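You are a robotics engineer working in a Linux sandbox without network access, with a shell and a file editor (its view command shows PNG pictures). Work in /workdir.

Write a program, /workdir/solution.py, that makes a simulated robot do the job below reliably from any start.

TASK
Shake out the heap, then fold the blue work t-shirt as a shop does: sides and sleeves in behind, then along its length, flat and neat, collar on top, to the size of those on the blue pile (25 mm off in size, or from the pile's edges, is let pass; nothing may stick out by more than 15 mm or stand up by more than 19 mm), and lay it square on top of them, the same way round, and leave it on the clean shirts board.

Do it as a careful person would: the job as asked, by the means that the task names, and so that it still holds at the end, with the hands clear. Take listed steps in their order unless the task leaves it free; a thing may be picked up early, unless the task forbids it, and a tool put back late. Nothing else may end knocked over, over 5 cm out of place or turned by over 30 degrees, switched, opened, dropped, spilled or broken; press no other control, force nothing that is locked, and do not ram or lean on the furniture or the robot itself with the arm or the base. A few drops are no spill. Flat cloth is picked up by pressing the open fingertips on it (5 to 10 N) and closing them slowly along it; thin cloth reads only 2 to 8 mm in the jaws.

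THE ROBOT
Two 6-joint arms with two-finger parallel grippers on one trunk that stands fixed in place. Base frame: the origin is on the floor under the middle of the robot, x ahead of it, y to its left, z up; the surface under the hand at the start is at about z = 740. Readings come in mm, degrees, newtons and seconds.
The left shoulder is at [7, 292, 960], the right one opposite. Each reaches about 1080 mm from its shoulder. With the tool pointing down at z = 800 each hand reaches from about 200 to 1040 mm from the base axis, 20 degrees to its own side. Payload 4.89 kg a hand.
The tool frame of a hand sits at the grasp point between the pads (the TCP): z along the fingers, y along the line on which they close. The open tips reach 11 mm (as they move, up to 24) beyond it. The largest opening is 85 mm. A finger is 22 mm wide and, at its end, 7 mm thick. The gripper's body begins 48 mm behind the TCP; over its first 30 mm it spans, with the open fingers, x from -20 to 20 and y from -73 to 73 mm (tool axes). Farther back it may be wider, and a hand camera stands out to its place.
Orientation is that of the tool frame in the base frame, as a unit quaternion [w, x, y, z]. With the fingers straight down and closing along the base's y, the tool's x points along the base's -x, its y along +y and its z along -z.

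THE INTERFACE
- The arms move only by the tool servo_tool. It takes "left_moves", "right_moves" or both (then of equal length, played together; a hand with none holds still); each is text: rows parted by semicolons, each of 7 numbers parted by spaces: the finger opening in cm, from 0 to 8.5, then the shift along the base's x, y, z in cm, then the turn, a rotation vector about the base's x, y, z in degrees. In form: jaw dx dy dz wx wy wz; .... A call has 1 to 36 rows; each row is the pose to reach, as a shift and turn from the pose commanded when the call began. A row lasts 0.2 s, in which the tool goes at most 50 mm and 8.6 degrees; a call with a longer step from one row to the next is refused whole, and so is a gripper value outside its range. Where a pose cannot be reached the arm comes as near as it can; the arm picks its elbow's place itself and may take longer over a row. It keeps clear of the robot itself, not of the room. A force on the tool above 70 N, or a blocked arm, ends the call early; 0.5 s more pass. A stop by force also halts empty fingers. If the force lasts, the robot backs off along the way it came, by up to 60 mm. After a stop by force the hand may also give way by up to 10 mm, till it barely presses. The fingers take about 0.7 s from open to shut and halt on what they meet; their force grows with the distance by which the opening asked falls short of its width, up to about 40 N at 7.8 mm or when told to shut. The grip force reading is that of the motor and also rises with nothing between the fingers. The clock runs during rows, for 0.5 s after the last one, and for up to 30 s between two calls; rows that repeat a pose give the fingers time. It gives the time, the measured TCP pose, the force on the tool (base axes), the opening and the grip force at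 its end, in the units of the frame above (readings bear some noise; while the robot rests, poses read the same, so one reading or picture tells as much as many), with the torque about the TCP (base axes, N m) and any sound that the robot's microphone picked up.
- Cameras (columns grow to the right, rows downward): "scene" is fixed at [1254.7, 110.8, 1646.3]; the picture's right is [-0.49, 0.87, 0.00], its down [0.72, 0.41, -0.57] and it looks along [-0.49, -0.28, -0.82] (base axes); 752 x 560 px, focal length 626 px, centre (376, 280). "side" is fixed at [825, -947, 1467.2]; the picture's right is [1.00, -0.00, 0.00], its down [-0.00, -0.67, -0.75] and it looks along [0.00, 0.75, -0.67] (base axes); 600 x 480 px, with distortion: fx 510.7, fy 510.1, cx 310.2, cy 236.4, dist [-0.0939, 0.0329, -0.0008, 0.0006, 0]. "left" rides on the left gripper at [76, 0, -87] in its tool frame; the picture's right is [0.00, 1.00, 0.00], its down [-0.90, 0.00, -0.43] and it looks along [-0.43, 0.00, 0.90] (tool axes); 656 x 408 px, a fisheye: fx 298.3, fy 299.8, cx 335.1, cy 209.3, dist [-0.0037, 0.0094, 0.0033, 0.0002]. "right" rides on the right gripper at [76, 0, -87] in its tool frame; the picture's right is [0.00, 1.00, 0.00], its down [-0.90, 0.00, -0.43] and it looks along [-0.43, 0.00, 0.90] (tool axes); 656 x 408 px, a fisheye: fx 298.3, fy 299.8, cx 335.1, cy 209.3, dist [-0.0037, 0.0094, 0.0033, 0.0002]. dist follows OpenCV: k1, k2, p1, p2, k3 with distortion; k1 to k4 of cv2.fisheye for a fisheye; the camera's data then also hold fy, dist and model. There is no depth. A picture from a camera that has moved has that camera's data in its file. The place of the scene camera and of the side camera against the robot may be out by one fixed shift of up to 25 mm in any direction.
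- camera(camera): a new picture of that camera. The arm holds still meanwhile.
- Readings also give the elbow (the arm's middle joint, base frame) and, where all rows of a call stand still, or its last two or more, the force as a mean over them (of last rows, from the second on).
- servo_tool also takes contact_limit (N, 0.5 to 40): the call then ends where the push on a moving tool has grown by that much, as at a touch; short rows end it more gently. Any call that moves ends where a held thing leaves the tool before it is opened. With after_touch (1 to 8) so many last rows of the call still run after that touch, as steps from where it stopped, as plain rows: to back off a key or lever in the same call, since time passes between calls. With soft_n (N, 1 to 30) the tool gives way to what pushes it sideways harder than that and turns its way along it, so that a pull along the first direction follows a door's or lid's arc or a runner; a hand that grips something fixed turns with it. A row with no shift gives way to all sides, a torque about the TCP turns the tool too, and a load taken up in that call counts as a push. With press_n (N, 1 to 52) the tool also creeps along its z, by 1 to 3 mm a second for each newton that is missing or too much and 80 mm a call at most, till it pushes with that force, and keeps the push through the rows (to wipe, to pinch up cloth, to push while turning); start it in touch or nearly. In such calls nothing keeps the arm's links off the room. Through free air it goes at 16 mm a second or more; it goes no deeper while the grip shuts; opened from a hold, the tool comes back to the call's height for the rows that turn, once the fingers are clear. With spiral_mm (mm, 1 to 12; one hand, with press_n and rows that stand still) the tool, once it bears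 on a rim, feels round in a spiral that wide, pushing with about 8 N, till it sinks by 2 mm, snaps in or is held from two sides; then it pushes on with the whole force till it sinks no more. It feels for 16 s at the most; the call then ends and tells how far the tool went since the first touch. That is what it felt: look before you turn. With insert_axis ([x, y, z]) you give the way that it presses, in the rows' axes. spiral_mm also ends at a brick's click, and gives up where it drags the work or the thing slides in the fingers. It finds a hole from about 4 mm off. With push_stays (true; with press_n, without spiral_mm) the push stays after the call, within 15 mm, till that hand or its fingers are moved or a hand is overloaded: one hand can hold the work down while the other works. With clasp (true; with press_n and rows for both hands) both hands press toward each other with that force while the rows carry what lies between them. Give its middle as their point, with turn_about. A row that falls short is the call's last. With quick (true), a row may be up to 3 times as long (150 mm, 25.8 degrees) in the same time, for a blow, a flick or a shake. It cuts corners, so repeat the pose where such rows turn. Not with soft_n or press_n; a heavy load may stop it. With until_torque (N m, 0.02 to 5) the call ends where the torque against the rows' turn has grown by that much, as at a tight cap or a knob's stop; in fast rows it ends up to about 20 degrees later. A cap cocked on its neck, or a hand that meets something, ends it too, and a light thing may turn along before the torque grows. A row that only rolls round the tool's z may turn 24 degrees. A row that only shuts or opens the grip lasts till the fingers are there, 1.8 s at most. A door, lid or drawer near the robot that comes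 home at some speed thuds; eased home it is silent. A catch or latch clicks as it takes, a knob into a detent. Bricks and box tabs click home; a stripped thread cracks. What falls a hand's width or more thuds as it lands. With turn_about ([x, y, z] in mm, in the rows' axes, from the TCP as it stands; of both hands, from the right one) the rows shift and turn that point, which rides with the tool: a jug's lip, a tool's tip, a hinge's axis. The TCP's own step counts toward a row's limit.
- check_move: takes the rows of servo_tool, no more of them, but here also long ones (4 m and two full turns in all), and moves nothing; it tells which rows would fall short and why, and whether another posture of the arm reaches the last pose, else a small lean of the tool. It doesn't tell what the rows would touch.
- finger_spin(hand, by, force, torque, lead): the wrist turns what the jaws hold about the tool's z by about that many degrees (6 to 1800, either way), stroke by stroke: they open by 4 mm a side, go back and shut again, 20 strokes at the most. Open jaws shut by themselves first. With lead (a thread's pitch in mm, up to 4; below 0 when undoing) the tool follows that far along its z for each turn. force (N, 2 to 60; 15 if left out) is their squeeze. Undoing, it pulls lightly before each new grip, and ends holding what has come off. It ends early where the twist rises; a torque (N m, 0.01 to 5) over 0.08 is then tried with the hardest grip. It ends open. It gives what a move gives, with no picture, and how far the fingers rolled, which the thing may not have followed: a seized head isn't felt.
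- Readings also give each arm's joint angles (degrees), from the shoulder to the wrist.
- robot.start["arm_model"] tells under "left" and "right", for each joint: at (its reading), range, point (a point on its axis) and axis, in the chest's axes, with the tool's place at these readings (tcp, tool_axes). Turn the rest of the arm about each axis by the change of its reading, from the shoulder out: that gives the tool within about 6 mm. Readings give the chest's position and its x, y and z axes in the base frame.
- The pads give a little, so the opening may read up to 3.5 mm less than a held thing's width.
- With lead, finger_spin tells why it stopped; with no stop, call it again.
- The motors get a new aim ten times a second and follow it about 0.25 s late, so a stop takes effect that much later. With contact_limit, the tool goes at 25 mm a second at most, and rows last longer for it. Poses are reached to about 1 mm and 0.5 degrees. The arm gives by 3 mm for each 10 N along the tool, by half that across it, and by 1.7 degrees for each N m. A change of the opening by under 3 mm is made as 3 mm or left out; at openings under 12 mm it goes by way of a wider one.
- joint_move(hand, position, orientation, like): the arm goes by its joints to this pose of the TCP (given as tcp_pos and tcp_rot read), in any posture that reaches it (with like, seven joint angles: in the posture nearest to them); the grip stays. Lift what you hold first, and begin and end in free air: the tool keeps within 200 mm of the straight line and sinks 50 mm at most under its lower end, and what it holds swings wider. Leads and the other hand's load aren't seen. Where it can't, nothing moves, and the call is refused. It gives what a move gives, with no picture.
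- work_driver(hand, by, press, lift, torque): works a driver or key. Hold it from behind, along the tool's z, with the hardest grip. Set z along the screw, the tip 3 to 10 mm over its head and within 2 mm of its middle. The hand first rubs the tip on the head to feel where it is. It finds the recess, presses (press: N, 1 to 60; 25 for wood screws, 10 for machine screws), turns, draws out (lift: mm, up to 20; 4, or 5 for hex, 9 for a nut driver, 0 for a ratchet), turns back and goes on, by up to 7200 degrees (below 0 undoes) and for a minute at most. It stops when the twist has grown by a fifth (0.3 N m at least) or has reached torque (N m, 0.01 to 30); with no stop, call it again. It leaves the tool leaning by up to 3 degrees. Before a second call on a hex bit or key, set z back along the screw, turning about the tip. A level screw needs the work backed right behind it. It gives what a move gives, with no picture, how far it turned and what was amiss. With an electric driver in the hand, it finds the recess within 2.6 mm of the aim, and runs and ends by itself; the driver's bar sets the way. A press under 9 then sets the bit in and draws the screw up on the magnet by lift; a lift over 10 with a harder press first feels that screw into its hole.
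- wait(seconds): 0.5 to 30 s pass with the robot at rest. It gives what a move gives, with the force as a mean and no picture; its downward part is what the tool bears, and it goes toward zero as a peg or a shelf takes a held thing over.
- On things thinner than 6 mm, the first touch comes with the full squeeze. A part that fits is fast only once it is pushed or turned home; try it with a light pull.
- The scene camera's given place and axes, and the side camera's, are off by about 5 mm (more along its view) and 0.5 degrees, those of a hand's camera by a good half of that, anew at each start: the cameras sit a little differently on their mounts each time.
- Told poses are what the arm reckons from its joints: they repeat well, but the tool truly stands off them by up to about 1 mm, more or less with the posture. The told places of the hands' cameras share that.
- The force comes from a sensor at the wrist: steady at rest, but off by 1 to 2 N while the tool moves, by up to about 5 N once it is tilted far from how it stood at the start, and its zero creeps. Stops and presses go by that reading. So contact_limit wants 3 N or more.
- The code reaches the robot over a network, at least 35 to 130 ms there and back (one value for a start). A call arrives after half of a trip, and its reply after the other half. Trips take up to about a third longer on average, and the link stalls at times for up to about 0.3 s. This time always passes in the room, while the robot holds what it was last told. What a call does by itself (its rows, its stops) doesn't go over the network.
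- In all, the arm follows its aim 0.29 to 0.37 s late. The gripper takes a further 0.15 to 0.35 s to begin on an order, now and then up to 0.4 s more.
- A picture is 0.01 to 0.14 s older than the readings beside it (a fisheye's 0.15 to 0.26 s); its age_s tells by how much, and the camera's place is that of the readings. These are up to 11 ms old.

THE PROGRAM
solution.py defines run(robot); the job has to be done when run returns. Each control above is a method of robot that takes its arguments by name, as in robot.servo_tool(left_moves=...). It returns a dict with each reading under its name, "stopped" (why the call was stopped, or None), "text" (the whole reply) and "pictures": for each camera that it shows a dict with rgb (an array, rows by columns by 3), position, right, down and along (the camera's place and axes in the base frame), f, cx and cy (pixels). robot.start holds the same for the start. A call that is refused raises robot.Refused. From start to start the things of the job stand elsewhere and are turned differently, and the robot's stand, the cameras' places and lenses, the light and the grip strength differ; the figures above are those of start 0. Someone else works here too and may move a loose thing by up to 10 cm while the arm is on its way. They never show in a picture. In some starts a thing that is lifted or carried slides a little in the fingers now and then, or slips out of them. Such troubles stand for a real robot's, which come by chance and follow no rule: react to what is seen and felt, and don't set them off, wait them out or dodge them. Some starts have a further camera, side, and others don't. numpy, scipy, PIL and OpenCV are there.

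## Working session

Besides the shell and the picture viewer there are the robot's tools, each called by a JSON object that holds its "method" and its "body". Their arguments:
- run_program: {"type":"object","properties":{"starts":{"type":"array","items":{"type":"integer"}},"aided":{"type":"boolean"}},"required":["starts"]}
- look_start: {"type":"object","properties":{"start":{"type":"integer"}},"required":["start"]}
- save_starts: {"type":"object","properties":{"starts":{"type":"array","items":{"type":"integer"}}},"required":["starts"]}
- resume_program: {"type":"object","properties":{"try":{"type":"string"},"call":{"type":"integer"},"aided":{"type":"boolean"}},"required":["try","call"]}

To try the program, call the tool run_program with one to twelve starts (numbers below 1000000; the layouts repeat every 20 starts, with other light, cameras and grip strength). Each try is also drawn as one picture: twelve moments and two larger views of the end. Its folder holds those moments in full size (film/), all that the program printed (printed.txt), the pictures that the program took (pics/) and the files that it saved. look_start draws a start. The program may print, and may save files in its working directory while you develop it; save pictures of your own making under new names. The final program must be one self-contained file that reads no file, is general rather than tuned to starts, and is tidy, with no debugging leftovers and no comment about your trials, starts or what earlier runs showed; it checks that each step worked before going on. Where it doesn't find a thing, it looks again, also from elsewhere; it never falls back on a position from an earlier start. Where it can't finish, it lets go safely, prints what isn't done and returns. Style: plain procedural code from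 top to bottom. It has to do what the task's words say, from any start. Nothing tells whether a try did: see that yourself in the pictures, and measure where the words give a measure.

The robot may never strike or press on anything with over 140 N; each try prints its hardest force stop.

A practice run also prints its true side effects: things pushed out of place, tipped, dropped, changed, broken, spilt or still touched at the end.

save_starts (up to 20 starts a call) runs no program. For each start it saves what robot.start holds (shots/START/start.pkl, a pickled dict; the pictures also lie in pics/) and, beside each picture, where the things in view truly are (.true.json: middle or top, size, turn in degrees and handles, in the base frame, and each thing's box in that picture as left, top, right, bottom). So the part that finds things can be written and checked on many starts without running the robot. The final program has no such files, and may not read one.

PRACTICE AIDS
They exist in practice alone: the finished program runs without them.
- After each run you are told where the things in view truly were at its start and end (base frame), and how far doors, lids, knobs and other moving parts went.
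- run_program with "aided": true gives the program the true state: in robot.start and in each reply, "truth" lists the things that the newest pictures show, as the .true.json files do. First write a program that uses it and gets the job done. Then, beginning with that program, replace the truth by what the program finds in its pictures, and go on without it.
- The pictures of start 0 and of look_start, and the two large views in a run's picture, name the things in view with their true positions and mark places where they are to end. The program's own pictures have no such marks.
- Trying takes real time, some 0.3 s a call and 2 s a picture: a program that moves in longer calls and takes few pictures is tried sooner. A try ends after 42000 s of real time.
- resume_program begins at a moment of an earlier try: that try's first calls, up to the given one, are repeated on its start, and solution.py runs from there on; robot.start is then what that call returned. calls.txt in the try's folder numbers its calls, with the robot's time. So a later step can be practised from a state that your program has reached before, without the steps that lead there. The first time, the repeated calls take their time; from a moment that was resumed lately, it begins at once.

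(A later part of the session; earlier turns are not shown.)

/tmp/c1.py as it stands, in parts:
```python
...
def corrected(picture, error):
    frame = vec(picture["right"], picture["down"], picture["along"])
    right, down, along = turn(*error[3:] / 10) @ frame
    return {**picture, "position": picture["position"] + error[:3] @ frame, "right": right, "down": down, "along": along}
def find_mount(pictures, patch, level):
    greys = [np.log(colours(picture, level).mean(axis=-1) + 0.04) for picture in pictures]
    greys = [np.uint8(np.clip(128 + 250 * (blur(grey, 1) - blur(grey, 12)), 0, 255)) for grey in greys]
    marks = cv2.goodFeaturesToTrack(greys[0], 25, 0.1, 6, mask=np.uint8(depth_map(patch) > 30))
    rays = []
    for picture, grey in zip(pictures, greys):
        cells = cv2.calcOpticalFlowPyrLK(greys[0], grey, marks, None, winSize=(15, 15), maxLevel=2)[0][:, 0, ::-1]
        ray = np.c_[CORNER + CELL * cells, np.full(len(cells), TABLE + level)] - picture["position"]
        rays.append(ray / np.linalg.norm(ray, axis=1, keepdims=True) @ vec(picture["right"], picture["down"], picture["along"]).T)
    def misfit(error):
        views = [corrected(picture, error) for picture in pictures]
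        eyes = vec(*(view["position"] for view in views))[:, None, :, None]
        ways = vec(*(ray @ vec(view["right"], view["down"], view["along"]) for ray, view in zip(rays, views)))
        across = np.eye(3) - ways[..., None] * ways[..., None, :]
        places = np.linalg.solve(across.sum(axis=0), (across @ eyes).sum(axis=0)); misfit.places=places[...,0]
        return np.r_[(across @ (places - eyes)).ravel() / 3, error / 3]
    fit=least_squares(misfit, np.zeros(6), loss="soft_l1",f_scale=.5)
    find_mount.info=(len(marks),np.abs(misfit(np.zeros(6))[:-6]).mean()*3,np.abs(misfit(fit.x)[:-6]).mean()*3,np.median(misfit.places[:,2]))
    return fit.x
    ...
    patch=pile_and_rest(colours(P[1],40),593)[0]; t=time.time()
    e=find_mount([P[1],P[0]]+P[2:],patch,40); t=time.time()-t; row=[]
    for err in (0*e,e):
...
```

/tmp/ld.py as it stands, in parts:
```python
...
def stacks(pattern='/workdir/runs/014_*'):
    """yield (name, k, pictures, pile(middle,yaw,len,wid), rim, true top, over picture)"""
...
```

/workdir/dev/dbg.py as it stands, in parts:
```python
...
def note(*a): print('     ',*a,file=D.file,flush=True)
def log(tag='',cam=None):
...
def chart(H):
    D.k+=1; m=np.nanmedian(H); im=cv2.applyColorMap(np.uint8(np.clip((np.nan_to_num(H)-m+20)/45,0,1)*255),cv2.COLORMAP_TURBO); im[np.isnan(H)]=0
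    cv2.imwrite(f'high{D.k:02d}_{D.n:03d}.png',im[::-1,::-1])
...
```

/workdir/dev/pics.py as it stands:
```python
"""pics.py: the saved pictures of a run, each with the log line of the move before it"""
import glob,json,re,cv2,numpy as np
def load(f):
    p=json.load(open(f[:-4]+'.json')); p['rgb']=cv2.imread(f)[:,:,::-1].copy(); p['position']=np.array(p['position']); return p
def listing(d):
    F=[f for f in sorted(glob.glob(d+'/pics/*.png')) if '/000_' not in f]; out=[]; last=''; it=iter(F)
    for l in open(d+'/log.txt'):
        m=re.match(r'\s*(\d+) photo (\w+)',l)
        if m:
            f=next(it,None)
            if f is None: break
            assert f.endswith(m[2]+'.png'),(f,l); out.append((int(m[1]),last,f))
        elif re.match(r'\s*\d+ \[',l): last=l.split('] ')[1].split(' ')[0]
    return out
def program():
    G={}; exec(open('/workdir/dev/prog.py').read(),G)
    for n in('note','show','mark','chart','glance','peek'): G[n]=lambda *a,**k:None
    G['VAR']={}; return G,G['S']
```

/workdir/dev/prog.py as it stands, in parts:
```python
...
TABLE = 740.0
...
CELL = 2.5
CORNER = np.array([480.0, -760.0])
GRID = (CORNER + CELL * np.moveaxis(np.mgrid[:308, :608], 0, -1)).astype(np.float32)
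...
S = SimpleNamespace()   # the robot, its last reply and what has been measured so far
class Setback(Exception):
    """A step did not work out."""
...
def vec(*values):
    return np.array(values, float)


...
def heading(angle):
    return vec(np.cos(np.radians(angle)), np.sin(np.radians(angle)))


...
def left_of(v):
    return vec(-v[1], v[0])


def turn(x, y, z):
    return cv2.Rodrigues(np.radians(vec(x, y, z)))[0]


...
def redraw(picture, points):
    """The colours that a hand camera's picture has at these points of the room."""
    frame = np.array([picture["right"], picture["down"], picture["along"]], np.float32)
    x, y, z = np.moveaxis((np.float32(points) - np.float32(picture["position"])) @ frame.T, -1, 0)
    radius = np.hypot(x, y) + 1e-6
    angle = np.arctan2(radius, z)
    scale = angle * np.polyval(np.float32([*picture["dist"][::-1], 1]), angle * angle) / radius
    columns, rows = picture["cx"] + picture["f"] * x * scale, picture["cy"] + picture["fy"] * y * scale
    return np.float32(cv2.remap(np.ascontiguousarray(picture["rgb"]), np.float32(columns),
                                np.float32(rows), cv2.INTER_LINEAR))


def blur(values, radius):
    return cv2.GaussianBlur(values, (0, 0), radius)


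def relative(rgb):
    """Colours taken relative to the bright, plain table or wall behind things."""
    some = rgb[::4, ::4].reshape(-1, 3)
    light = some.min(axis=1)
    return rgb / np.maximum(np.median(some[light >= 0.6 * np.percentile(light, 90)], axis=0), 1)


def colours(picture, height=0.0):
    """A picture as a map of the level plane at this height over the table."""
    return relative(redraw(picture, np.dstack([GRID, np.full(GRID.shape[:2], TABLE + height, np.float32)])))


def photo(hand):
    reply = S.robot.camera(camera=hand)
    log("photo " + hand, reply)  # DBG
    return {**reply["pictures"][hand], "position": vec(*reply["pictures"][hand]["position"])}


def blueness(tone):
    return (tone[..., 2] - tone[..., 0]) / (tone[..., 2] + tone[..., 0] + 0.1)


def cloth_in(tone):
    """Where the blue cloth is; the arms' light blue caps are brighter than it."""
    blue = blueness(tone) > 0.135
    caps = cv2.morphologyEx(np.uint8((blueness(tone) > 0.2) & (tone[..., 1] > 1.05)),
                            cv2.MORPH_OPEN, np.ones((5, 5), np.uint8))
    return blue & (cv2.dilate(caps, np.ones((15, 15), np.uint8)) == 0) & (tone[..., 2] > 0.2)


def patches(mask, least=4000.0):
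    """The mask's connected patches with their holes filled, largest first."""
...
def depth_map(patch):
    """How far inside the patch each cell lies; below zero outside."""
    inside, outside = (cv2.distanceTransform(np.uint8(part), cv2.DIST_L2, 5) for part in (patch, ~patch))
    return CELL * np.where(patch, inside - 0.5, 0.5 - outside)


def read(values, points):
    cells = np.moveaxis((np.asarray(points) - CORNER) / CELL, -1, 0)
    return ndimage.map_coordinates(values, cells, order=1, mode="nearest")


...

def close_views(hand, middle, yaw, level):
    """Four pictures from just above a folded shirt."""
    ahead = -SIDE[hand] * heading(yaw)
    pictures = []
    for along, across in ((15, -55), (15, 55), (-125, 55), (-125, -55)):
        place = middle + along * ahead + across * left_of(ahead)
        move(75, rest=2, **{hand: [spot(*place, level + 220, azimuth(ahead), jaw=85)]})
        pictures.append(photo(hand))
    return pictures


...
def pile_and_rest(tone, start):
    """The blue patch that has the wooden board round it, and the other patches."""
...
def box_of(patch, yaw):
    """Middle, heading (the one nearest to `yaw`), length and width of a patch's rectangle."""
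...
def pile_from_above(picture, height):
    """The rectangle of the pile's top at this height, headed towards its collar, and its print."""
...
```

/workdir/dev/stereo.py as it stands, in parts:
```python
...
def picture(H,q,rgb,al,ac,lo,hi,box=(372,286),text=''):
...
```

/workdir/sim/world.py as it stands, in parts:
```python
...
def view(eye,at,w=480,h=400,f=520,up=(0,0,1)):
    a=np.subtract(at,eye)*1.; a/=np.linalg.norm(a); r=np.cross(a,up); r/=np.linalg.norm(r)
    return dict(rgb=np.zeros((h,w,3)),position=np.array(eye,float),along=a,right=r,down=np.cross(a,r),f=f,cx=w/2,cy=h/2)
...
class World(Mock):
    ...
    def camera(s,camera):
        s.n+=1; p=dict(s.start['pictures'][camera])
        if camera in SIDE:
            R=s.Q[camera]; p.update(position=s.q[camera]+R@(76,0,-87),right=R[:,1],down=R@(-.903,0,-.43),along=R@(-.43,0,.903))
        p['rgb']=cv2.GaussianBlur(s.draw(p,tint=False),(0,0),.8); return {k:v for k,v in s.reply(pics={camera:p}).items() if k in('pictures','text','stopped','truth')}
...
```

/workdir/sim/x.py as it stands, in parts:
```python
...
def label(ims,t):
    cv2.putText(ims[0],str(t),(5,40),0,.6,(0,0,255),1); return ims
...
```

```bash
cd /workdir; sed -i 's/t=time.time()-t; row=\[\]/t=time.time()-t; row=[]; print(e.round(1),find_mount.info) if len(sys.argv)>1 else 0/' /tmp/c1.py; python3 /tmp/c1.py 1 2>&1 | head -5; python3 - <<'EOF'
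import sys; sys.path.insert(0,'/tmp'); from c1 import *
L=listing('/workdir/runs/014_start240'); print(L[:7])
P=[load(f) for n,w,f in L[:6]]; T=[]
for p in P:
    g=np.log(colours(p,40).mean(axis=-1)+.04); g=np.uint8(np.clip(128+250*(blur(g,1)-blur(g,12)),0,255)); T.append(g[80:290,60:250])
cv2.imwrite('/tmp/a.png',np.hstack(T))
EOF
```

```text
[   2.6   21.5 -155.8   80.2    5.6   32.3] (16, np.float64(12.108283864224632), np.float64(9.915991076864126), np.float64(985.2329539228365))
Traceback (most recent call last):
  File "/tmp/c1.py", line 36, in <module>
    Q=[corrected(p,err) for p in P]; level=np.median(relief(Q[2:],true,yaw,(240,180),np.arange(0.,120,1))[1])
                                                     ~~~~~~^^^^^^^^^^^^^^^^^^^^^^^^^^^^^^^^^^^^^^^^^^^^^^
[(2, 'survey>move', '/workdir/runs/014_start240/pics/002_right.png'), (4, 'measure_pile>over_pile>move', '/workdir/runs/014_start240/pics/004_right.png'), (6, 'measure_pile>close_views>move', '/workdir/runs/014_start240/pics/007_right.png'), (8, 'measure_pile>close_views>move', '/workdir/runs/014_start240/pics/009_right.png'), (10, 'measure_pile>close_views>move', '/workdir/runs/014_start240/pics/011_right.png'), (12, 'measure_pile>close_views>move', '/workdir/runs/014_start240/pics/013_right.png'), (14, 'spread_further>see_shirt>move', '/workdir/runs/014_start240/pics/016_left.png')]
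```

View /tmp/a.png

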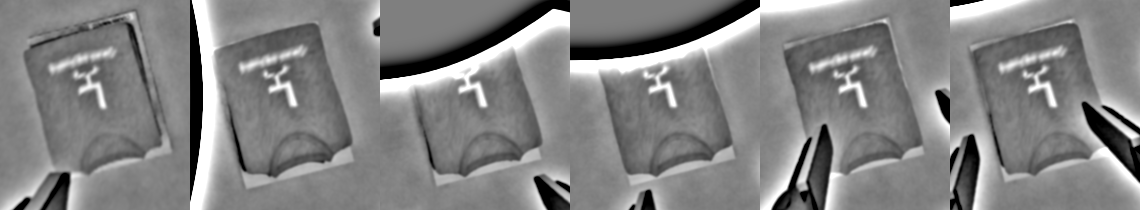

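```bash
cd /workdir; sed -i 's/\[P\[1\],P\[0\]\]+P\[2:\]/[P[1],P[0]]+P[4:]/; s/maxLevel=2/maxLevel=1/' /tmp/c1.py; python3 /tmp/c1.py 2>&1 | tail -40
```

```text
240 [-0.7 -0.2 -0.8 -1.9  0.2 -1.5] [1.600e+01 4.000e-01 2.000e-01 7.771e+02] 0.22 
     [ 3.900e+01  2.000e-01  1.700e+00  2.500e+00  3.701e+02  2.854e+02
 -6.000e+00 -3.000e+00] [ 3.900e+01  7.000e-01 -3.000e-01  2.200e+00  3.719e+02  2.856e+02
 -1.070e+01 -1.400e+00]
241 [-5.1  1.1  0.4  0.7 -0.2 -3.5] [1.800e+01 1.500e+00 2.000e-01 7.802e+02] 0.21 
     [ 43.   -6.2  -3.2   2.7 369.7 283.9  -4.5  10.2] [ 4.400e+01 -2.300e+00 -3.000e-01  2.500e+00  3.710e+02  2.835e+02
 -8.400e+00  4.600e+00]
242 [-0.6 -0.9  0.9  1.6 -4.3  1.6] [1.700e+01 9.000e-01 2.000e-01 7.796e+02] 0.22 
     [ 42.    2.9  -2.7   1.1 370.9 284.7 -12.8  -6.9] [ 4.100e+01  3.000e-01 -1.400e+00  1.500e+00  3.704e+02  2.845e+02
 -6.300e+00 -3.100e+00]
245 [ 1.6  0.   0.3  0.5 -2.6 -1. ] [1.800e+01 9.000e-01 2.000e-01 7.765e+02] 0.21 
     [ 38.    1.6   0.8   1.5 372.3 285.5 -13.   -8.2] [ 38.   -2.    1.    2.2 372.9 285.7  -8.4  -3.5]
246 [-0.4 -2.7 -0.2 -0.6 -1.4  0.3] [1.800e+01 6.000e-01 2.000e-01 7.769e+02] 0.2 
     [ 41.    1.    4.6   1.3 369.2 283.4 -11.1  -9.3] [ 4.000e+01  1.000e-01  1.700e+00  1.300e+00  3.694e+02  2.834e+02
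 -1.380e+01 -3.500e+00]
247 [-1.3  0.3 -0.9 -1.9  2.2 -0.5] [1.800e+01 9.000e-01 2.000e-01 7.751e+02] 0.12 
     [ 37.   -3.3   3.1   2.  371.7 285.   -1.3   1.9] [ 37.   -0.4   2.    2.  371.5 285.6  -6.6  -0.4]
250 [-2.1  0.3  0.8  1.5 -0.2  1.3] [1.700e+01 7.000e-01 2.000e-01 7.811e+02] 0.21 
     [ 42.   -5.3  -0.8   1.9 369.3 283.6  -8.    3.7] [ 4.200e+01 -2.400e+00  1.400e+00  1.700e+00  3.696e+02  2.831e+02
 -7.600e+00 -3.000e-01]
253 [0.6 2.3 0.4 1.3 0.8 3.1] [1.800e+01 6.000e-01 2.000e-01 7.831e+02] 0.21 
     [ 4.600e+01  1.000e-01 -3.800e+00  1.900e+00  3.703e+02  2.834e+02
 -1.220e+01  8.200e+00] [ 47.    0.    0.    2.  369.3 283.5  -7.6   3.6]
255 [-1.3  3.1  0.9  3.6  1.   0.4] [1.600e+01 1.000e+00 1.000e-01 7.782e+02] 0.2 
     [ 40.   -3.4  -8.7   1.3 370.1 283.7 -11.1  12. ] [ 42.   -0.   -3.7   1.8 368.7 284.   -6.    3.1]
256 [ 1.7  2.   1.2  3.7 -1.8  0.3] [1.600e+01 1.100e+00 2.000e-01 7.775e+02] 0.1 
     [ 38.    3.1  -4.5   1.9 370.5 284.6 -15.2   4.6] [ 3.900e+01 -2.000e-01  1.200e+00  1.500e+00  3.712e+02  2.840e+02
 -5.600e+00  2.600e+00]
257 [-0.6 -0.5 -0.9 -2.4  1.5 -0. ] [1.700e+01 6.000e-01 2.000e-01 7.744e+02] 0.11 
     [ 36.   -3.1   2.    1.9 372.  285.2  -4.9  -0.5] [ 36.   -0.8   0.9   1.  371.2 285.1 -10.9   0.5]
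259 [-1.4 -0.   0.6  0.8 -0.5  1.3] [1.700e+01 5.000e-01 1.000e-01 7.811e+02] 0.1 
     [ 43.   -1.1   0.7   1.7 371.5 285.1  -9.9   2.8] [ 4.300e+01  2.000e-01  8.000e-01  2.500e+00  3.716e+02  2.852e+02
 -1.090e+01  2.800e+00]
[ 40.4  -1.1  -0.9   1.8 370.6 284.5  -9.2   1.3  40.7  -0.6   0.3   1.9 370.7 284.5  -8.6   0.4]
[2.8 3.  3.6 0.4 1.  0.8 4.  6.8 3.  1.  1.5 0.4 1.2 0.9 2.4 2.8]
```

```bash
cd /workdir; cat > /tmp/c2.py <<'EOF'
import sys; sys.path.insert(0,'/tmp'); from c1 import *
np.set_printoptions(suppress=True,linewidth=200)
obs={'240':-1,'241':13,'242':-1,'246':10,'247':13,'253':-2,'255':1,'256':-2,'257':8,'259':3}
for s in stacks():
    if s['k']: continue
    d='/workdir/runs/014_start'+s['name']; L=listing(d); P=[load(f) for n,w,f in L[:6]]
    patch=pile_and_rest(colours(P[1],40),593)[0]; e=find_mount([P[1],P[0]]+P[4:],patch,40)
    n0=[n for n,w,f in L if f==s['before']][0]
    sv=load([f for n,w,f in L if 'measure_strip>see_shirt' in w and n<n0][-1]); pv=load(s['before']); out=[]
    for err in (0*e,e):
        S.pile=SimpleNamespace(middle=np.array(s['pile'][:2]),yaw=s['pile'][2]); p=pile_from_above(corrected(pv,err),s['rim'])
        tone=colours(corrected(sv,err)); pa=patches(cloth_in(tone)&(GRID[...,0]>600)&(GRID[...,1]>0))[0]
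        xs=GRID[pa&(abs(GRID[...,1]-355)<25)]; ax=heading(-8); v=xs@ax
        out.append(((np.percentile(v,2)+np.percentile(v,98))/2,p.middle@ax))
    out=np.array(out); ds,dp=out[0]-out[1]
    print(s['name'],'strip err',round(ds,1),'pile err',round(dp,1),'predicted left offset',round(ds-dp,1),'seen',obs[s['name']], 'seen-pred',round(obs[s['name']]-(ds-dp),1))
EOF
python3 /tmp/c2.py
```

```text
240 strip err 2.1 pile err 0.5 predicted left offset 1.7 seen -1 seen-pred -2.7
241 strip err -3.4 pile err -3.8 predicted left offset 0.3 seen 13 seen-pred 12.7
242 strip err 0.0 pile err 3.0 predicted left offset -3.0 seen -1 seen-pred 2.0
246 strip err 3.8 pile err 0.9 predicted left offset 2.9 seen 10 seen-pred 7.1
247 strip err 1.5 pile err -4.2 predicted left offset 5.7 seen 13 seen-pred 7.3
253 strip err -3.5 pile err -1.8 predicted left offset -1.7 seen -2 seen-pred -0.3
255 strip err -8.1 pile err -1.9 predicted left offset -6.3 seen 1 seen-pred 7.3
256 strip err -6.3 pile err 4.4 predicted left offset -10.7 seen -2 seen-pred 8.7
257 strip err 3.3 pile err -3.0 predicted left offset 6.3 seen 8 seen-pred 1.7
259 strip err -1.3 pile err -2.3 predicted left offset 1.0 seen 3 seen-pred 2.0
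```

```bash
cd /workdir; rm /tmp/e/*; cat > /tmp/r3.py <<'EOF'
import sys; sys.path.insert(0,'/tmp'); from ld import *
from scipy import ndimage
G,S=program(); globals().update({k:v for k,v in G.items() if not k.startswith('__')})
ER=int(sys.argv[1]); THR=float(sys.argv[2]); LIT=float(sys.argv[3])
def weave(picture):
    tone = relative(np.float32(picture["rgb"]))
    grey = np.log(tone.mean(axis=-1) + 0.04)
    soft=blur(tone,1)
    clear = cv2.erode(np.float32((blueness(soft) > 0.12)&(soft[...,2]>LIT)), np.ones((ER,ER)))
    grain = np.tanh((blur(grey, 0.7) - blur(grey, 2.5)) / 0.015)
    return {**picture, "rgb": np.dstack([grain * clear, clear])}
tiles=[]
for s in stacks():
    if s['k']: continue
    P=[load(f) for f in s['files']]; mid=np.array(s['pile'][:2]); yaw=s['pile'][2]
    along,across=np.meshgrid(np.arange(-225,226,1.5),np.arange(-185,186,1.5),indexing='ij')
    plane=mid+along[...,None]*heading(yaw)+across[...,None]*left_of(heading(yaw))
    W=[weave(p) for p in P]; levels=s['rim']+np.arange(0,90,2.); ag=[]
    for level in levels:
        pts=np.dstack([plane,np.full(along.shape,TABLE+level)])
        grain,clear=np.moveaxis([redraw(p,pts) for p in W],-1,0); count=clear.sum(0)
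        ag.append(blur(grain.sum(0)**2-(grain**2).sum(0),5)/(blur((count-1).clip(0)*(grain**2).sum(0),5)+.1))
    ag=np.array(ag); H=levels[ag.argmax(0)]; sure=ag.max(0)>THR
    smooth=sure&(ndimage.maximum_filter(H,3)-ndimage.minimum_filter(H,3)<=4)
    lab,n=ndimage.label(smooth); main=lab==np.bincount(lab[smooth]).argmax()
    m=np.median(H[main]); Ho=ndimage.grey_opening(np.where(main,H,0),size=7)
    im=cv2.applyColorMap(np.uint8(np.clip((H-m+20)/45,0,1)*255),cv2.COLORMAP_TURBO); im[~sure]=0; im[sure&~main]//=3
    cv2.rectangle(im,(int((185-s['pile'][4]/2)/1.5),int((225-s['pile'][3]/2)/1.5)),(int((185+s['pile'][4]/2)/1.5),int((225+s['pile'][3]/2)/1.5)),(0,255,255),1)
    t=im[::-1,::-1].copy(); cv2.putText(t,'%s true %d est %d'%(s['name'],s['top']-811,Ho.max()-m),(3,14),0,.5,(255,255,255),1); tiles.append(t)
    print(s['name'],s['top']-811,m-s['rim'],np.percentile(H[main]-m,[90,99,99.9,100]),Ho.max()-m,round(main.sum()*2.25/1e3))
cv2.imwrite('/tmp/a.png',np.vstack([np.hstack(tiles[:5]),np.hstack(tiles[5:])]))
EOF
python3 /tmp/r3.py 7 .35 .4
```

```text
240 11.0 38.0 [ 8. 10. 16. 18.] 12.0 104
241 14.0 38.0 [ 6. 10. 12. 12.] 10.0 105
242 19.0 36.0 [ 8. 16. 18. 18.] 16.0 94
246 20.0 34.0 [10. 20. 20. 20.] 20.0 97
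247 12.0 34.0 [ 8. 12. 14. 14.] 14.0 108
253 20.0 36.0 [ 6. 18. 18. 18.] 18.0 101
255 11.0 36.0 [ 6.  8. 12. 16.] 10.0 99
256 17.0 36.0 [10. 16. 18. 18.] 16.0 101
257 13.0 38.0 [ 6. 10. 10. 10.] 10.0 101
259 15.0 40.0 [ 8. 14. 18. 20.] 16.0 111
```

View /tmp/a.png

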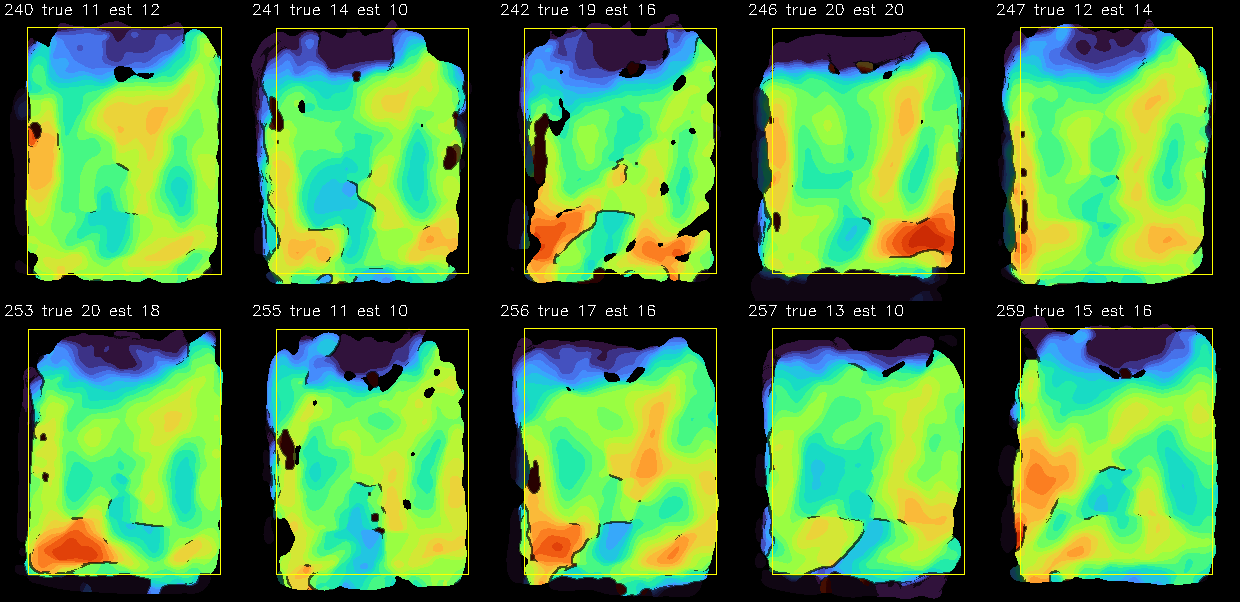

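```bash
cd /workdir; cat sim/fin.py sim/cfg.py; sed -n 1,116p sim/world.py
```

```text
"""harness: h=setup(...); run program parts directly on my cloth model"""
import sys,os,time; sys.path[:0]=['/workdir/sim','/workdir/dev']
from world import *; from mont import mont
def setup(tag,layers=1,bend=.8,pile=(745,-240,4),extra='',var={},k=0,**kw):
    d=f'/tmp/w/{tag}_start{k}'; os.system(f'rm -rf {d}'); os.makedirs(d); os.chdir(d)
    W=World(k,layers=layers,bend=bend,**kw); G={}; exec(open('/workdir/dev/prog.py').read()+open('/workdir/dev/dbg.py').read()+(open('/workdir/'+extra).read() if extra else ''),G)
    G['variant']=lambda k:var; S=G['S']; S.robot,S.last=W,W.start; S.jaw={h:85. for h in SIDE}; G['begin'](W)
    S.edge,S.size,S.rim,S.top,S.collar_y=587.,(372.,286.),39.,48.,-55.; S.clear=-90.; setpile(W,G,pile)
    W.ims=[]; G['peek']=lambda *c:W.ims.append(np.hstack([i[:308,108:412] for i in W.shots(kinds='fs')]))
    G['move'](75,left=[G['over_table'](500)],right=[G['over_table'](100)])
    return W,G,S
def setpile(W,G,pile):
    a=np.radians(pile[2]); W.board=[pile[0]+8*np.cos(a),pile[1]+8*np.sin(a),pile[2]]; G['S'].pile=G['SimpleNamespace'](middle=np.array(pile[:2],float),yaw=pile[2],length=372,width=286)
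def heights(W,middle,yaw,floor,half=(260,200)):
    c=W.c; a=np.radians(yaw); l=(c.x[:,:2]-middle)@np.array([[np.cos(a),-np.sin(a)],[np.sin(a),np.cos(a)]]); w,h=half[1],half[0]
    P=v4(np.c_[(half[1]-l[:,1])/2,(half[0]-l[:,0])/2,2000-c.x[:,2]]); zb=np.full((h,w),1e5,np.float32); out=aligned((h*w,4)); idb=np.full(h*w,-1,np.int32)
    raster(P,v4(c.uv),c.T,len(c.T),zb,out,idb,w,h); H=np.where(zb<1e4,2000-zb-floor,np.nan); m=~np.isnan(H)
    im=cv2.applyColorMap(np.uint8(np.clip(np.nan_to_num(H)/40,0,1)*255),cv2.COLORMAP_JET); im[~m]=255
    return l,H,cv2.resize(im,None,fx=2,fy=2,interpolation=cv2.INTER_NEAREST)
def score(W,S,name=''):
    l,H,im=heights(W,S.pile.middle,S.pile.yaw,788); cv2.rectangle(im,(200-143,260-186),(200+143,260+186),(0,0,0),1)
    rows=[H[(260-a)//2] for a in(140,70,0,-70,-140)]; ed=[(200-2*np.where(~np.isnan(r))[0][[0,-1]]).tolist() if (~np.isnan(r)).any() else None for r in rows]
    print(name,'along',l[:,0].min().round(),l[:,0].max().round(),'across',l[:,1].min().round(),l[:,1].max().round(),ed,'top',round(np.nanmax(H)),'median',round(np.nanmedian(H)),'mean z',W.c.x[:,2].mean().round(1),flush=True)
    a=np.radians(S.pile.yaw); top=W.draw(view((*S.pile.middle,1788),(*S.pile.middle,788),f=1000,w=400,h=520,up=(np.cos(a),np.sin(a),0)))[:,:,::-1]
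    W.ims.append(np.hstack([top,im])); return l,H
def strip(W,name=''):
    c=W.c; mid=np.array([c.at(0,13)[0],c.at(0,13)[1]+330]); l,H,im=heights(W,mid,-90,740,(400,200))
    ed=[(200-2*np.where(~np.isnan(r))[0][[-1,0]]).tolist() for r in[H[(400-343+a)//2] for a in(60,170,280,372,500,660)] if (~np.isnan(r)).any()]
    print(name,'strip',mid.round(),ed,'top',round(np.nanmax(H)),'median',round(np.nanmedian(H)),'mean z',W.c.x[:,2].mean().round(1),'T',np.round(W.truth()[0]['own_corners']).astype(int).tolist(),flush=True)
    under=W.draw(view((*mid,-260),(*mid,740),f=1000,w=800,h=400,up=(-1,0,0)))if 0 else 0
    W.ims.append(np.ascontiguousarray(np.rot90(im,-1)))
def save(W,name,cols=4,w=480): mont(W.ims,f'/workdir/v/{name}.png',cols,w)
CFG={'a':dict(bend=.4,comp=.02,h=3.),'b':dict(bend=.4,comp=.005,h=3.),'c':dict(bend=.3,comp=.03,h=3.,cell=16),'d':dict(bend=.15,comp=.01,h=3.,ks=80.),'e':dict(layers=2,bend=.2,comp=.01,h=3.)}
"""stand-in robot with my cloth model and a plain renderer"""
import sys; sys.path[:0]=['/workdir/sim','/workdir/dev']
from cloth import *; from mock import *; from geo import project
import json
TEX=np.zeros((700,800),np.uint8); cv2.putText(TEX,'CHAIR REPAIRS',(310,305),0,.8,255,3); cv2.polylines(TEX,[np.array([[425,150],[420,215],[375,215],[400,215],[400,255],[370,268],[400,255],[430,268]])],0,255,9)
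RIB=np.zeros((700,800),np.uint8); cv2.ellipse(RIB,(400,0),(78,72),0,0,180,255,3); cv2.ellipse(RIB,(400,0),(98,92),0,0,180,255,2)
SEAM=np.zeros((700,800),np.uint8)
for g in(1,-1): cv2.line(SEAM,(400+g*208,65),(400+g*237,272),255,2)
def rays(p):
    h,w=p['rgb'].shape[:2]; u,v=np.meshgrid((np.arange(w)-p['cx'])/p['f'],(np.arange(h)-p['cy'])/p.get('fy',p['f']))
    if p.get('model')=='fisheye':
        r=np.hypot(u,v)+1e-9; t=r.copy(); k=p['dist']
        for _ in range(4): q=t*t; t=r/(1+q*(k[0]+q*(k[1]+q*(k[2]+q*k[3]))))
        u,v,z=u/r*np.sin(t),v/r*np.sin(t),np.cos(t)
    else: z=np.ones_like(u)
    d=u[...,None]*p['right']+v[...,None]*p['down']+z[...,None]*p['along']; return d/np.linalg.norm(d,axis=2,keepdims=True)
def view(eye,at,w=480,h=400,f=520,up=(0,0,1)):
    a=np.subtract(at,eye)*1.; a/=np.linalg.norm(a); r=np.cross(a,up); r/=np.linalg.norm(r)
    return dict(rgb=np.zeros((h,w,3)),position=np.array(eye,float),along=a,right=r,down=np.cross(a,r),f=f,cx=w/2,cy=h/2)
PILE=np.array([(-186,-143),(153,-143),(186,-78),(173,0),(186,78),(153,143),(-186,143)],np.float32)
class World(Mock):
    def __init__(s,k,**kw):
        s.c=Cloth(**kw); s.c.flat((900,0),90); s.grip={h:[] for h in SIDE}; s.F={h:np.zeros(3) for h in SIDE}; s.film=[]; s.every=0; s.still=0; s.all_layers=True
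        th=[t for f in('scene','side') for t in(json.load(open(f'/workdir/shots/{k}/pics/000_{f}.true.json'))['things'] if f in pickle.load(open(f'/workdir/shots/{k}/start.pkl','rb'))['pictures'] else [])]
        b=[t for t in th if 'board' in t['name']][0]; s.board=[*b['top'][:2],(b['yaw']+180)%180-90]
        super().__init__(k); s.q={h:s.p[h].copy() for h in SIDE}; s.Q=copy.deepcopy(s.R); s.ww=dict(s.w); s.hist=[]; s.tf=0
    def truth(s):
        c=s.c; P=c.x[:,:3]
        return [dict(name='blue work t-shirt',centre=P.mean(0).tolist(),top_z=int(P[:,2].max()),lies_open=0,neck=c.at(0,13).tolist(),own_corners=[c.at(*p).tolist() for p in[(237,688),(-237,688),(-347,160),(347,160)]])]
    def width(s,h): return max(s.ww[h],3.) if s.grip[h] else s.ww[h]
    def reply(s,*a,**k):
        r=super().reply(*a,**k)
        for h in SIDE: r[h+'_wrist_force']=list(s.F[h]); r[h+'_finger_force']=38. if s.w[h]<1 else 0.
        return r
    def take(s,h,press=True):
        P,R,w=s.q[h],s.Q[h],s.ww[h]; out=[]; tip=P+R[:,2]*(24.2-57+np.sqrt(57**2-(w/2-5)**2)); floor=740
        a=np.radians(s.board[2]); d=tip[:2]-s.board[:2]
        if abs(d@(np.cos(a),np.sin(a)))<186 and abs(d@(-np.sin(a),np.cos(a)))<143: floor=788
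        if press and tip[2]<floor+32:
            for e in(8,-8):
                for f in(0,.8,-.8):
                    o=tip+R[:,1]*f*w/2+R[:,0]*e; o[2]=floor+45; hits=s.c.ray(o,np.array([0,0,-1.]),0,46)[:getattr(s,'catch',9)]
                    for j,(t,i,b) in enumerate(hits):
                        up=s.c.h*(len(hits)-j-.5); out.append([i,b,None,np.array([e,np.sign(f)*(up+3),20-(w*.36+up if f==0 else 0)]),5000 if f==0 else 60])
        else:
            for e in(8,-8):
                for z in(18,0):
                    hits=s.c.ray(P+R[:,0]*e+R[:,2]*z,R[:,1],-w/2,w/2)
                    for j,(t,i,b) in enumerate(hits): out.append([i,b,None,np.array([e,(j-(len(hits)-1)/2)*s.c.h,z]),5000])
        for g in out: g[2]=R.T@(np.array(g[1])@s.c.x[s.c.T[g[0]],:3]-P)
        if getattr(s,'tell',0): print('take',h,press,sorted({tuple(np.round(np.array(g[1])@s.c.uv[s.c.T[g[0]]],-1).astype(int).tolist()) for g in out}))
        s.grip[h]=out; s.w0=getattr(s,'w0',{}); s.w0[h]=w
    def step(s,dt,kw):
        c=s.c; n=round(dt/.003); x,y,a=s.board; c.boxes=c.boxes[:2]+[((x,y,729),a,(198,153,20),.5),((x-8*np.cos(np.radians(a)),y-8*np.sin(np.radians(a)),748),a,(190,147,40),c.mu)]
        p0,R0,_=s.prev; rv={h:Rot.from_matrix(s.R[h]@R0[h].T).as_rotvec() for h in SIDE}; F={h:0 for h in SIDE}
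        for i0 in range(0,n,5):
            m=min(5,n-i0); u=(i0+m)/n; Gi=[];Gw=[];A=[];B=[];own=[]
            def spots(h):
                f=min(1,s.ww[h]/s.w0[h]); f=np.array([f,f,1-np.sqrt(1-f*f)]); return np.array([s.q[h]+s.Q[h]@(g[2]*f+g[3]*(1-f)) for g in s.grip[h]])
            for h in SIDE:
                if s.w[h]<s.ww[h]-1 and not s.grip[h] and (s.w[h]<12 or kw.get('press_n')) and s.ww[h]>12: s.take(h,bool(kw.get('press_n')))
                if s.w[h]>12 and s.w[h]>s.ww[h] and s.grip[h] and s.ww[h]>8: s.grip[h]=[]; s.still=0
                if s.grip[h]: A+=list(spots(h))
                k=1-np.exp(-m*.003/.09); s.q[h]=s.q[h]+k*(p0[h]+u*(s.p[h]-p0[h])-s.q[h]); aim=cv2.Rodrigues(rv[h]*u)[0]@R0[h]
                s.Q[h]=cv2.Rodrigues(cv2.Rodrigues(aim@s.Q[h].T)[0]*k)[0]@s.Q[h]; s.ww[h]+=np.clip(s.w[h]-s.ww[h],-(60 if s.grip[h] else 120)*m*.003,120*m*.003)
                if s.grip[h]: B+=list(spots(h)); Gi+=[c.T[g[0]] for g in s.grip[h]]; Gw+=[(*g[1],g[4]/c.m) for g in s.grip[h]]; own+=[h]*len(s.grip[h])
            Gv=(np.array(B)-A)/(m*.003) if A else np.zeros((0,3))
            if abs(Gv).max(initial=0)>1 or np.percentile(abs(c.v),99)>12: s.still=0
            s.still+=m*.003
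            if s.still<.4:
                a=(i32(Gi).reshape(-1,3),v4(np.reshape(Gw,(-1,4))),v4(np.reshape(A,(-1,3))),v4(Gv))
                for _ in range(m): f=c.step(*a)
                for h in SIDE: s.F[h]=s.F[h]*.8+.2*f[[o==h for o in own]].sum(0) if own else np.zeros(3)
        if s.every and s.t-s.tf>=s.every-.01: s.tf=s.t; s.film.append((s.t,c.x.copy(),copy.deepcopy(s.q),copy.deepcopy(s.Q),list(s.board)))
    def draw(s,p,frame=None,tint=True):
        c=s.c; _,x,q,Q,board=frame or (0,c.x,s.q,s.Q,s.board); d=rays(p); o=p['position']; H,Wd=d.shape[:2]; im=np.zeros((H,Wd,3),np.float32); im[:]=(190,200,205); zb=np.full((H,Wd),1e5,np.float32)
        def plane(ax,v,col,inside=lambda P:True):
            t=(v-o[ax])/(d[...,ax]+1e-12); m=(t>0)&(t<zb)&inside(o+t[...,None]*d); im[m]=col; zb[m]=t[m]
        plane(2,0,(32,38,62)); plane(0,1400,(195,210,220)); plane(2,740,(150,155,150),lambda P:(abs(P[...,0]-985)<400)&(abs(P[...,1])<760))
        a=np.radians(board[2]); M=np.array([[np.cos(a),-np.sin(a)],[np.sin(a),np.cos(a)]])
        plane(2,749,(215,170,110),lambda P:(abs((P[...,:2]-board[:2])@M)<(195,150)).all(-1))
        def pile(P):
            l=(P[...,:2]-board[:2])@M+(8,0); v=abs(l[...,1]); return (l[...,0]>-186)&(v<143)&(l[...,0]<np.interp(v,[0,78,143],[173,186,153]))
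        for z in(755,766,777): plane(2,z,(25,45,80),pile)
        plane(2,788,(84,116,150),pile)
        uv,ok=project(p,x[:,:3]); P=v4(np.c_[uv,np.where(ok,np.linalg.norm(x[:,:3]-o,axis=1),0)]); N=np.zeros((c.n,3)); tn=np.cross(x[c.T[:,1],:3]-x[c.T[:,0],:3],x[c.T[:,2],:3]-x[c.T[:,0],:3])
        for k in range(3): np.add.at(N,c.T[:,k],tn)
        N/=np.linalg.norm(N,axis=1,keepdims=True)+1e-9; out=aligned((H*Wd,4)); idb=np.full(H*Wd,-1,np.int32); z0=zb.copy()
        raster(P,v4(np.c_[c.uv,abs(N@(.3,.35,.887))]),c.T,len(c.T),zb,out,idb,Wd,H); m=idb>=0; A=out[m]; front=idb[m]%2==0
        col=np.where(front[:,None]|(not tint),(84,116,150),(60,135,130)); ij=(np.clip(A[:,1],0,699).astype(int),np.clip(400-A[:,0],0,799).astype(int))
        outer=front&(c.layer[idb[m]//2]==0); col[outer&(TEX[ij]>0)]=235; col[(outer&(RIB[ij]>0))|(SEAM[ij]>0)]=(45,75,115); im.reshape(-1,3)[m]=col*(.55+.5*A[:,2:3])*(1 if tint or p['along'][2]<-.3 else .6)
        if tint: u=out[:,:2].reshape(H,Wd,2); im[((cv2.dilate(u,np.ones((2,2)))-cv2.erode(u,np.ones((2,2)))).max(2)>22)&m.reshape(H,Wd)]*=.5
        im=np.clip(im,0,255).astype(np.uint8)
        for h in SIDE:
            for g in(1,-1):
                w=(s.ww[h] if frame is None else 4)/2+4; e,ok=project(p,[q[h]+Q[h]@(0,g*w,20),q[h]+Q[h]@(0,g*(w+8),-48)])
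                if ok.all(): cv2.line(im,*[tuple(v) for v in e.astype(int).tolist()],(25,25,25),int(np.clip(12*p['f']/np.linalg.norm(q[h]-o),2,40)))
        return im
    def servo_tool(s,**kw):
        if not kw.get('turn_about'): return super().servo_tool(**kw)
        r=np.array([r.split() for r in kw['left_moves'].split(';')],float); piv=s.p['right']+kw['turn_about']; T={h:s.p[h]+24*s.R[h][:,2] for h in SIDE}; l=T['left']-T['right']; l[2]=0; half=161 if np.linalg.norm(l)<400 else 206; l/=np.linalg.norm(l)
        p0={h:s.p[h]-l*((T[h]-[*s.board[:2],0])@l-SIDE[h]*half) for h in SIDE}; print('clasp gaps',[round(float((s.p[h]-p0[h])@l*SIDE[h]),1) for h in SIDE]); out={}
        for h in SIDE: out[h+'_moves']='; '.join(' '.join(map(str,(0,*(piv+10*q[1:4]+Rot.from_rotvec(q[4:],degrees=True).apply(p0[h]-piv)-s.p[h])/10,*q[4:]))) for q in r)
        on=np.median(s.c.x[:,2])>775; st=s.step; s.step=lambda *a:None; Mock.servo_tool(s,**out); del s.step; s.q=copy.deepcopy(s.p); s.Q=copy.deepcopy(s.R)
        M=Rot.from_rotvec(r[-1,4:],degrees=True); s.board=[*(piv+10*r[-1,1:4]+M.apply([*s.board[:2],piv[2]]-piv))[:2],s.board[2]+r[-1,6]]
        if on: s.c.x[:,:3]=piv+10*r[-1,1:4]+M.apply(s.c.x[:,:3]-piv)
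        return s.reply()
    def camera(s,camera):
        s.n+=1; p=dict(s.start['pictures'][camera])
        if camera in SIDE:
            R=s.Q[camera]; p.update(position=s.q[camera]+R@(76,0,-87),right=R[:,1],down=R@(-.903,0,-.43),along=R@(-.43,0,.903))
        p['rgb']=cv2.GaussianBlur(s.draw(p,tint=False),(0,0),.8); return {k:v for k,v in s.reply(pics={camera:p}).items() if k in('pictures','text','stopped','truth')}
    def shots(s,frame=None,kinds='tf'):
        V={'t':view((850,200,2400),(850,200,740),f=760,w=520,h=340,up=(1,0,0)),'f':view((-1200,200,1500),(650,200,1100),f=760,w=520,h=340),'s':view((750,2300,1250),(750,200,1000),f=1000,w=520,h=340),'p':view((760,-245,2000),(760,-245,788),f=900,w=520,h=340,up=(0,1,0))}
        return [s.draw(V[k],frame)[:,:,::-1].copy() for k in kinds]
def f_(p): return p['f']
```

```bash
cd /workdir; python3 - <<'EOF'
s=open('dev/prog.py').read()
def rep(a,b,n=1):
    global s
    assert s.count(a)==n,(s.count(a),a); s=s.replace(a,b)
# ---- pictures with a frame and a mount correction
rep('''    frame = np.array([picture["right"], picture["down"], picture["along"]], np.float32)
    x, y, z = np.moveaxis((np.float32(points) - np.float32(picture["position"])) @ frame.T, -1, 0)
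''','''    seen = (np.float32(points) - np.float32(picture["position"])) @ np.float32(picture["frame"]).T
    x, y, z = np.moveaxis(seen, -1, 0)
''')
rep('''def photo(hand):
    reply = S.robot.camera(camera=hand)
    log("photo " + hand, reply)  # DBG
    return {**reply["pictures"][hand], "position": vec(*reply["pictures"][hand]["position"])}
''','''def corrected(picture, error):
    """The picture with its camera set right for this error of its mount (mm, tenths of degrees)."""
    return {**picture, "position": picture["position"] + error[:3] @ picture["frame"],
            "frame": turn(*error[3:] / 10) @ picture["frame"]}


def photo(hand):
    reply = S.robot.camera(camera=hand)
    log("photo " + hand, reply)  # DBG
    picture = reply["pictures"][hand]
    frame = vec(picture["right"], picture["down"], picture["along"])
    return corrected({**picture, "frame": frame}, S.mount[hand])
''')
a=s.index('def weave(picture):'); b=s.index('def close_views(')
s=s[:a]+'''def mount_error(pictures, patch, level):
    """The error of a camera's mount that makes its views of the pile's top agree."""
    greys = [np.log(colours(picture, level).mean(axis=-1) + 0.04) for picture in pictures]
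    greys = [np.uint8(np.clip(128 + 250 * (blur(grey, 1) - blur(grey, 12)), 0, 255)) for grey in greys]
    marks = cv2.goodFeaturesToTrack(greys[0], 25, 0.1, 6, mask=np.uint8(depth_map(patch) > 30))
    if marks is None:
        return np.zeros(6)
    rays = []
    for picture, grey in zip(pictures, greys):
        cells = cv2.calcOpticalFlowPyrLK(greys[0], grey, marks, None, winSize=(15, 15), maxLevel=1)[0]
        ray = np.c_[CORNER + CELL * cells[:, 0, ::-1], np.full(len(cells), TABLE + level)] - picture["position"]
        rays.append(ray / np.linalg.norm(ray, axis=1, keepdims=True) @ picture["frame"].T)

    def misfit(error):
        views = [corrected(picture, error) for picture in pictures]
        eyes = vec(*(view["position"] for view in views))[:, None, :, None]
        ways = vec(*(ray @ view["frame"] for ray, view in zip(rays, views)))
        sideways = np.eye(3) - ways[..., None] * ways[..., None, :]
        places = np.linalg.solve(sideways.sum(axis=0), (sideways @ eyes).sum(axis=0))
        return np.r_[(sideways @ (places - eyes)).ravel(), error]

    fit = least_squares(misfit, np.zeros(6), loss="soft_l1", f_scale=1.5)
    note("mount", fit.x.round(1), np.abs(fit.fun[:-6]).mean().round(2), len(marks))  # DBG
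    return fit.x if np.abs(fit.fun[:-6]).mean() < 0.6 and np.abs(fit.x).max() < 10 else np.zeros(6)


def weave(picture):
    """A picture of the cloth's fine grain, and of where there is lit cloth."""
    tone = relative(np.float32(picture["rgb"]))
    grey, soft = np.log(tone.mean(axis=-1) + 0.04), blur(tone, 1)
    cloth = cv2.erode(np.float32((blueness(soft) > 0.12) & (soft[..., 2] > 0.4)), np.ones((7, 7)))
    grain = np.tanh((blur(grey, 0.7) - blur(grey, 2.5)) / 0.015)
    return {**picture, "rgb": np.dstack([grain * cloth, cloth])}


def relief(pictures, middle, yaw, size, levels):
    """The unbroken cloth surface within a rectangle: its points, and at each of them the level
    at which the pictures agree."""
    along, across = np.meshgrid(*(np.arange(-side / 2, side / 2, 1.5) for side in size), indexing="ij")
    plane = middle + along[..., None] * heading(yaw) + across[..., None] * left_of(heading(yaw))
    weaves = [weave(picture) for picture in pictures]
    agreement = []
    for level in levels:
        points = np.dstack([plane, np.full(along.shape, TABLE + level)])
        grain, cloth = np.moveaxis([redraw(picture, points) for picture in weaves], -1, 0)
        power = (grain ** 2).sum(axis=0)
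        agreement.append(blur(grain.sum(axis=0) ** 2 - power, 5)
                         / (blur((cloth.sum(axis=0) - 1).clip(0) * power, 5) + 0.1))
    heights = levels[np.argmax(agreement, axis=0)]
    parts = ndimage.label((np.max(agreement, axis=0) > 0.35)
                          & (ndimage.morphological_gradient(heights, 3) <= 4))[0]
    surface = parts == np.bincount(parts[parts > 0], minlength=2)[1:].argmax() + 1
    heights = ndimage.grey_opening(np.where(surface, heights, np.median(heights)), 7)
    chart(np.where(surface, heights, np.nan))  # DBG
    if surface.mean() < 0.25:
        raise Setback("the pictures do not show the cloth's height")
    return plane[surface], heights[surface]


'''+s[b:]
open('dev/prog.py','w').write(s)
p=open('dev/pics.py').read()
p=p.replace("p['position']=np.array(p['position']);","p['position']=np.array(p['position']); p['frame']=np.array([p['right'],p['down'],p['along']]);")
open('dev/pics.py','w').write(p)
EOF
cat > /tmp/r4.py <<'EOF'
import sys; sys.path.insert(0,'/tmp'); from ld import *
G,S=program(); globals().update({k:v for k,v in G.items() if not k.startswith('__')})
np.set_printoptions(suppress=True,linewidth=200)
for s in stacks():
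    if s['k']: continue
    P=[load(f) for f in s['files']]; mid=np.array(s['pile'][:2]); yaw=s['pile'][2]; M=np.c_[heading(yaw),left_of(heading(yaw))]
    pts,H=relief(P,mid,yaw,(450,370),s['rim']+np.arange(0,90,2.)); m=np.median(H); l=(pts-mid)@M; up=H>m-12
    print(s['name'],'true',s['top']-811,'est',H.max()-m,'at',l[H==H.max()].mean(0).round(),'level',m-s['rim'],'fold',np.percentile(l[up,0],.3).round(),'sides',np.percentile(l[up,1],[.3,99.7]).round(),'area',round(len(H)*2.25e-3))
    L=listing('/workdir/runs/014_start'+s['name']); Q=[load(f) for n,w,f in L[:6]]; S.edge=590
    patch=pile_and_rest(colours(Q[1],40),593)[0]; b=box_of(patch,0); e=mount_error([Q[1],Q[0]]+Q[4:],patch,40)
    pts,H=relief(Q[2:],b.middle,b.yaw,(240,180),np.arange(0,120,2.)); print('      pile',np.median(H),round(len(H)*2.25/240/180,2),e.round(1))
    F=[f for n,w,f in L if 'measure_strip>close_views' in w][-4:]; Q=[load(f) for f in F]; c=np.mean([q['position'][:2] for q in Q],0)
    pts,H=relief(Q,c-(0,20),-98,(316,240),np.arange(-6,70,2.)); print('      strip',np.percentile(H,[10,50,99,100]),round(len(H)*2.25/316/240,2))
EOF
python3 /tmp/r4.py
```

```text
240 true 11.0 est 12.0 at [ 12. 136.] level 38.0 fold -195.0 sides [-140.  143.] area 104
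      pile 38.0 0.92 [-0.7 -0.2 -0.8 -1.9  0.2 -1.5]
      strip [-2.  8. 20. 20.] 0.74
241 true 14.0 est 12.0 at [-141.   -3.] level 36.0 fold -198.0 sides [-133.  165.] area 105
      pile 44.0 0.92 [-5.1  1.1  0.4  0.7 -0.2 -3.5]
      strip [ 6. 16. 26. 28.] 0.69
242 true 19.0 est 16.0 at [-132.  108.] level 36.0 fold -195.0 sides [-139.  136.] area 94
      pile 42.0 0.7 [-0.6 -0.9  0.9  1.6 -4.3  1.6]
      strip [ 8. 16. 28. 28.] 0.75
246 true 20.0 est 20.0 at [-133.  -87.] level 34.0 fold -184.0 sides [-135.  158.] area 97
      pile 42.0 0.94 [-0.4 -2.7 -0.2 -0.6 -1.4  0.3]
      strip [ 4. 16. 28. 28.] 0.72
247 true 12.0 est 14.0 at [-147.  142.] level 34.0 fold -198.0 sides [-136.  163.] area 108
      pile 38.0 0.92 [-1.3  0.3 -0.9 -1.9  2.2 -0.5]
      strip [ 6. 14. 24. 24.] 0.72
253 true 20.0 est 18.0 at [-150.   75.] level 36.0 fold -196.0 sides [-144.  142.] area 101
      pile 46.0 0.94 [0.6 2.3 0.4 1.3 0.8 3.1]
      strip [-2.  8. 18. 20.] 0.73
255 true 11.0 est 10.0 at [-170.   42.] level 36.0 fold -204.0 sides [-139.  151.] area 99
      pile 40.0 0.79 [-1.3  3.1  0.9  3.6  1.   0.4]
      strip [ 4. 14. 26. 26.] 0.7
256 true 17.0 est 16.0 at [-143.   97.] level 36.0 fold -204.0 sides [-144.  151.] area 101
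      pile 38.0 0.98 [ 1.7  2.   1.2  3.7 -1.8  0.3]
      strip [ 8. 16. 32. 32.] 0.72
257 true 13.0 est 10.0 at [-92. -70.] level 38.0 fold -190.0 sides [-140.  151.] area 101
      pile 36.0 0.95 [-0.6 -0.5 -0.9 -2.4  1.5 -0. ]
      strip [ 4. 16. 34. 36.] 0.69
259 true 15.0 est 16.0 at [-114.  145.] level 40.0 fold -195.0 sides [-149.  151.] area 111
      pile 44.0 0.95 [-1.4 -0.   0.6  0.8 -0.5  1.3]
      strip [ 6. 16. 30. 32.] 0.7
```

```bash
cd /workdir; cat > /tmp/st.py <<'EOF'
import sys; sys.path.insert(0,'/workdir/dev'); from pics import *
G,S=program(); G['move']=lambda *a,**k:None; tiles=[]
def chart(H):
    m=np.nanmedian(H); im=cv2.applyColorMap(np.uint8(np.clip((np.nan_to_num(H)-m+20)/45,0,1)*255),cv2.COLORMAP_TURBO); im[np.isnan(H)]=0; tiles.append(cv2.resize(im,(160,210))); print('   ',np.nanpercentile(H,[10,50,99,100]),round(np.isfinite(H).mean(),2),end=' ')
G['chart']=chart
for d in sorted(glob.glob('/workdir/runs/014_*')):
    LL=listing(d); L=[(n,f) for n,w,f in LL if 'measure_strip>see_shirt' in w]; t=open(d+'/log.txt').read(); S.edge,S.clear=[float(v) for v in re.search(r'edge (\S+) top \S+ clear (\S+)',t).groups()]; S.size=(370,285)
    for (n,a),(_,b) in zip(L[::2],L[1::2]):
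        P={'left':load(a),'right':load(b)}; G['photo']=P.get; cv=[load(f) for k,w,f in LL if 'measure_strip>close' in w and n<k<n+12]; G['close_views']=lambda *a:cv
        print(d[-3:],'true top',re.search(r'\n\s*%d photo left\n\s+T \S+ \S+ (\S+)'%n,t)[1],end=' ')
        try: G['measure_strip'](); print()
        except G['Setback'] as e: print(e)
cv2.imwrite('/tmp/a.png',np.vstack([np.hstack(tiles[:5]),np.hstack(tiles[5:10])]))
EOF
python3 /tmp/st.py
```

```text
240 true top 768.0     [ 0.  6. 20. 20.] 0.94 
241 true top 779.0 the sides are not folded in evenly
241 true top 767.0     [ 8. 16. 26. 26.] 0.96 
242 true top 775.0     [10. 16. 26. 28.] 0.98 
246 true top 768.0     [ 8. 14. 26. 28.] 0.99 
247 true top 764.0     [ 8. 12. 22. 24.] 0.99 
253 true top 770.0     [ 0.  6. 16. 18.] 0.98 
255 true top 767.0     [ 6. 12. 22. 24.] 0.98 
256 true top 770.0     [10. 14. 28. 32.] 0.95 
257 true top 777.0     [ 8. 14. 32. 34.] 0.96 the sides do not lie flat behind
259 true top 774.0     [ 8. 14. 26. 26.] 0.89 
```

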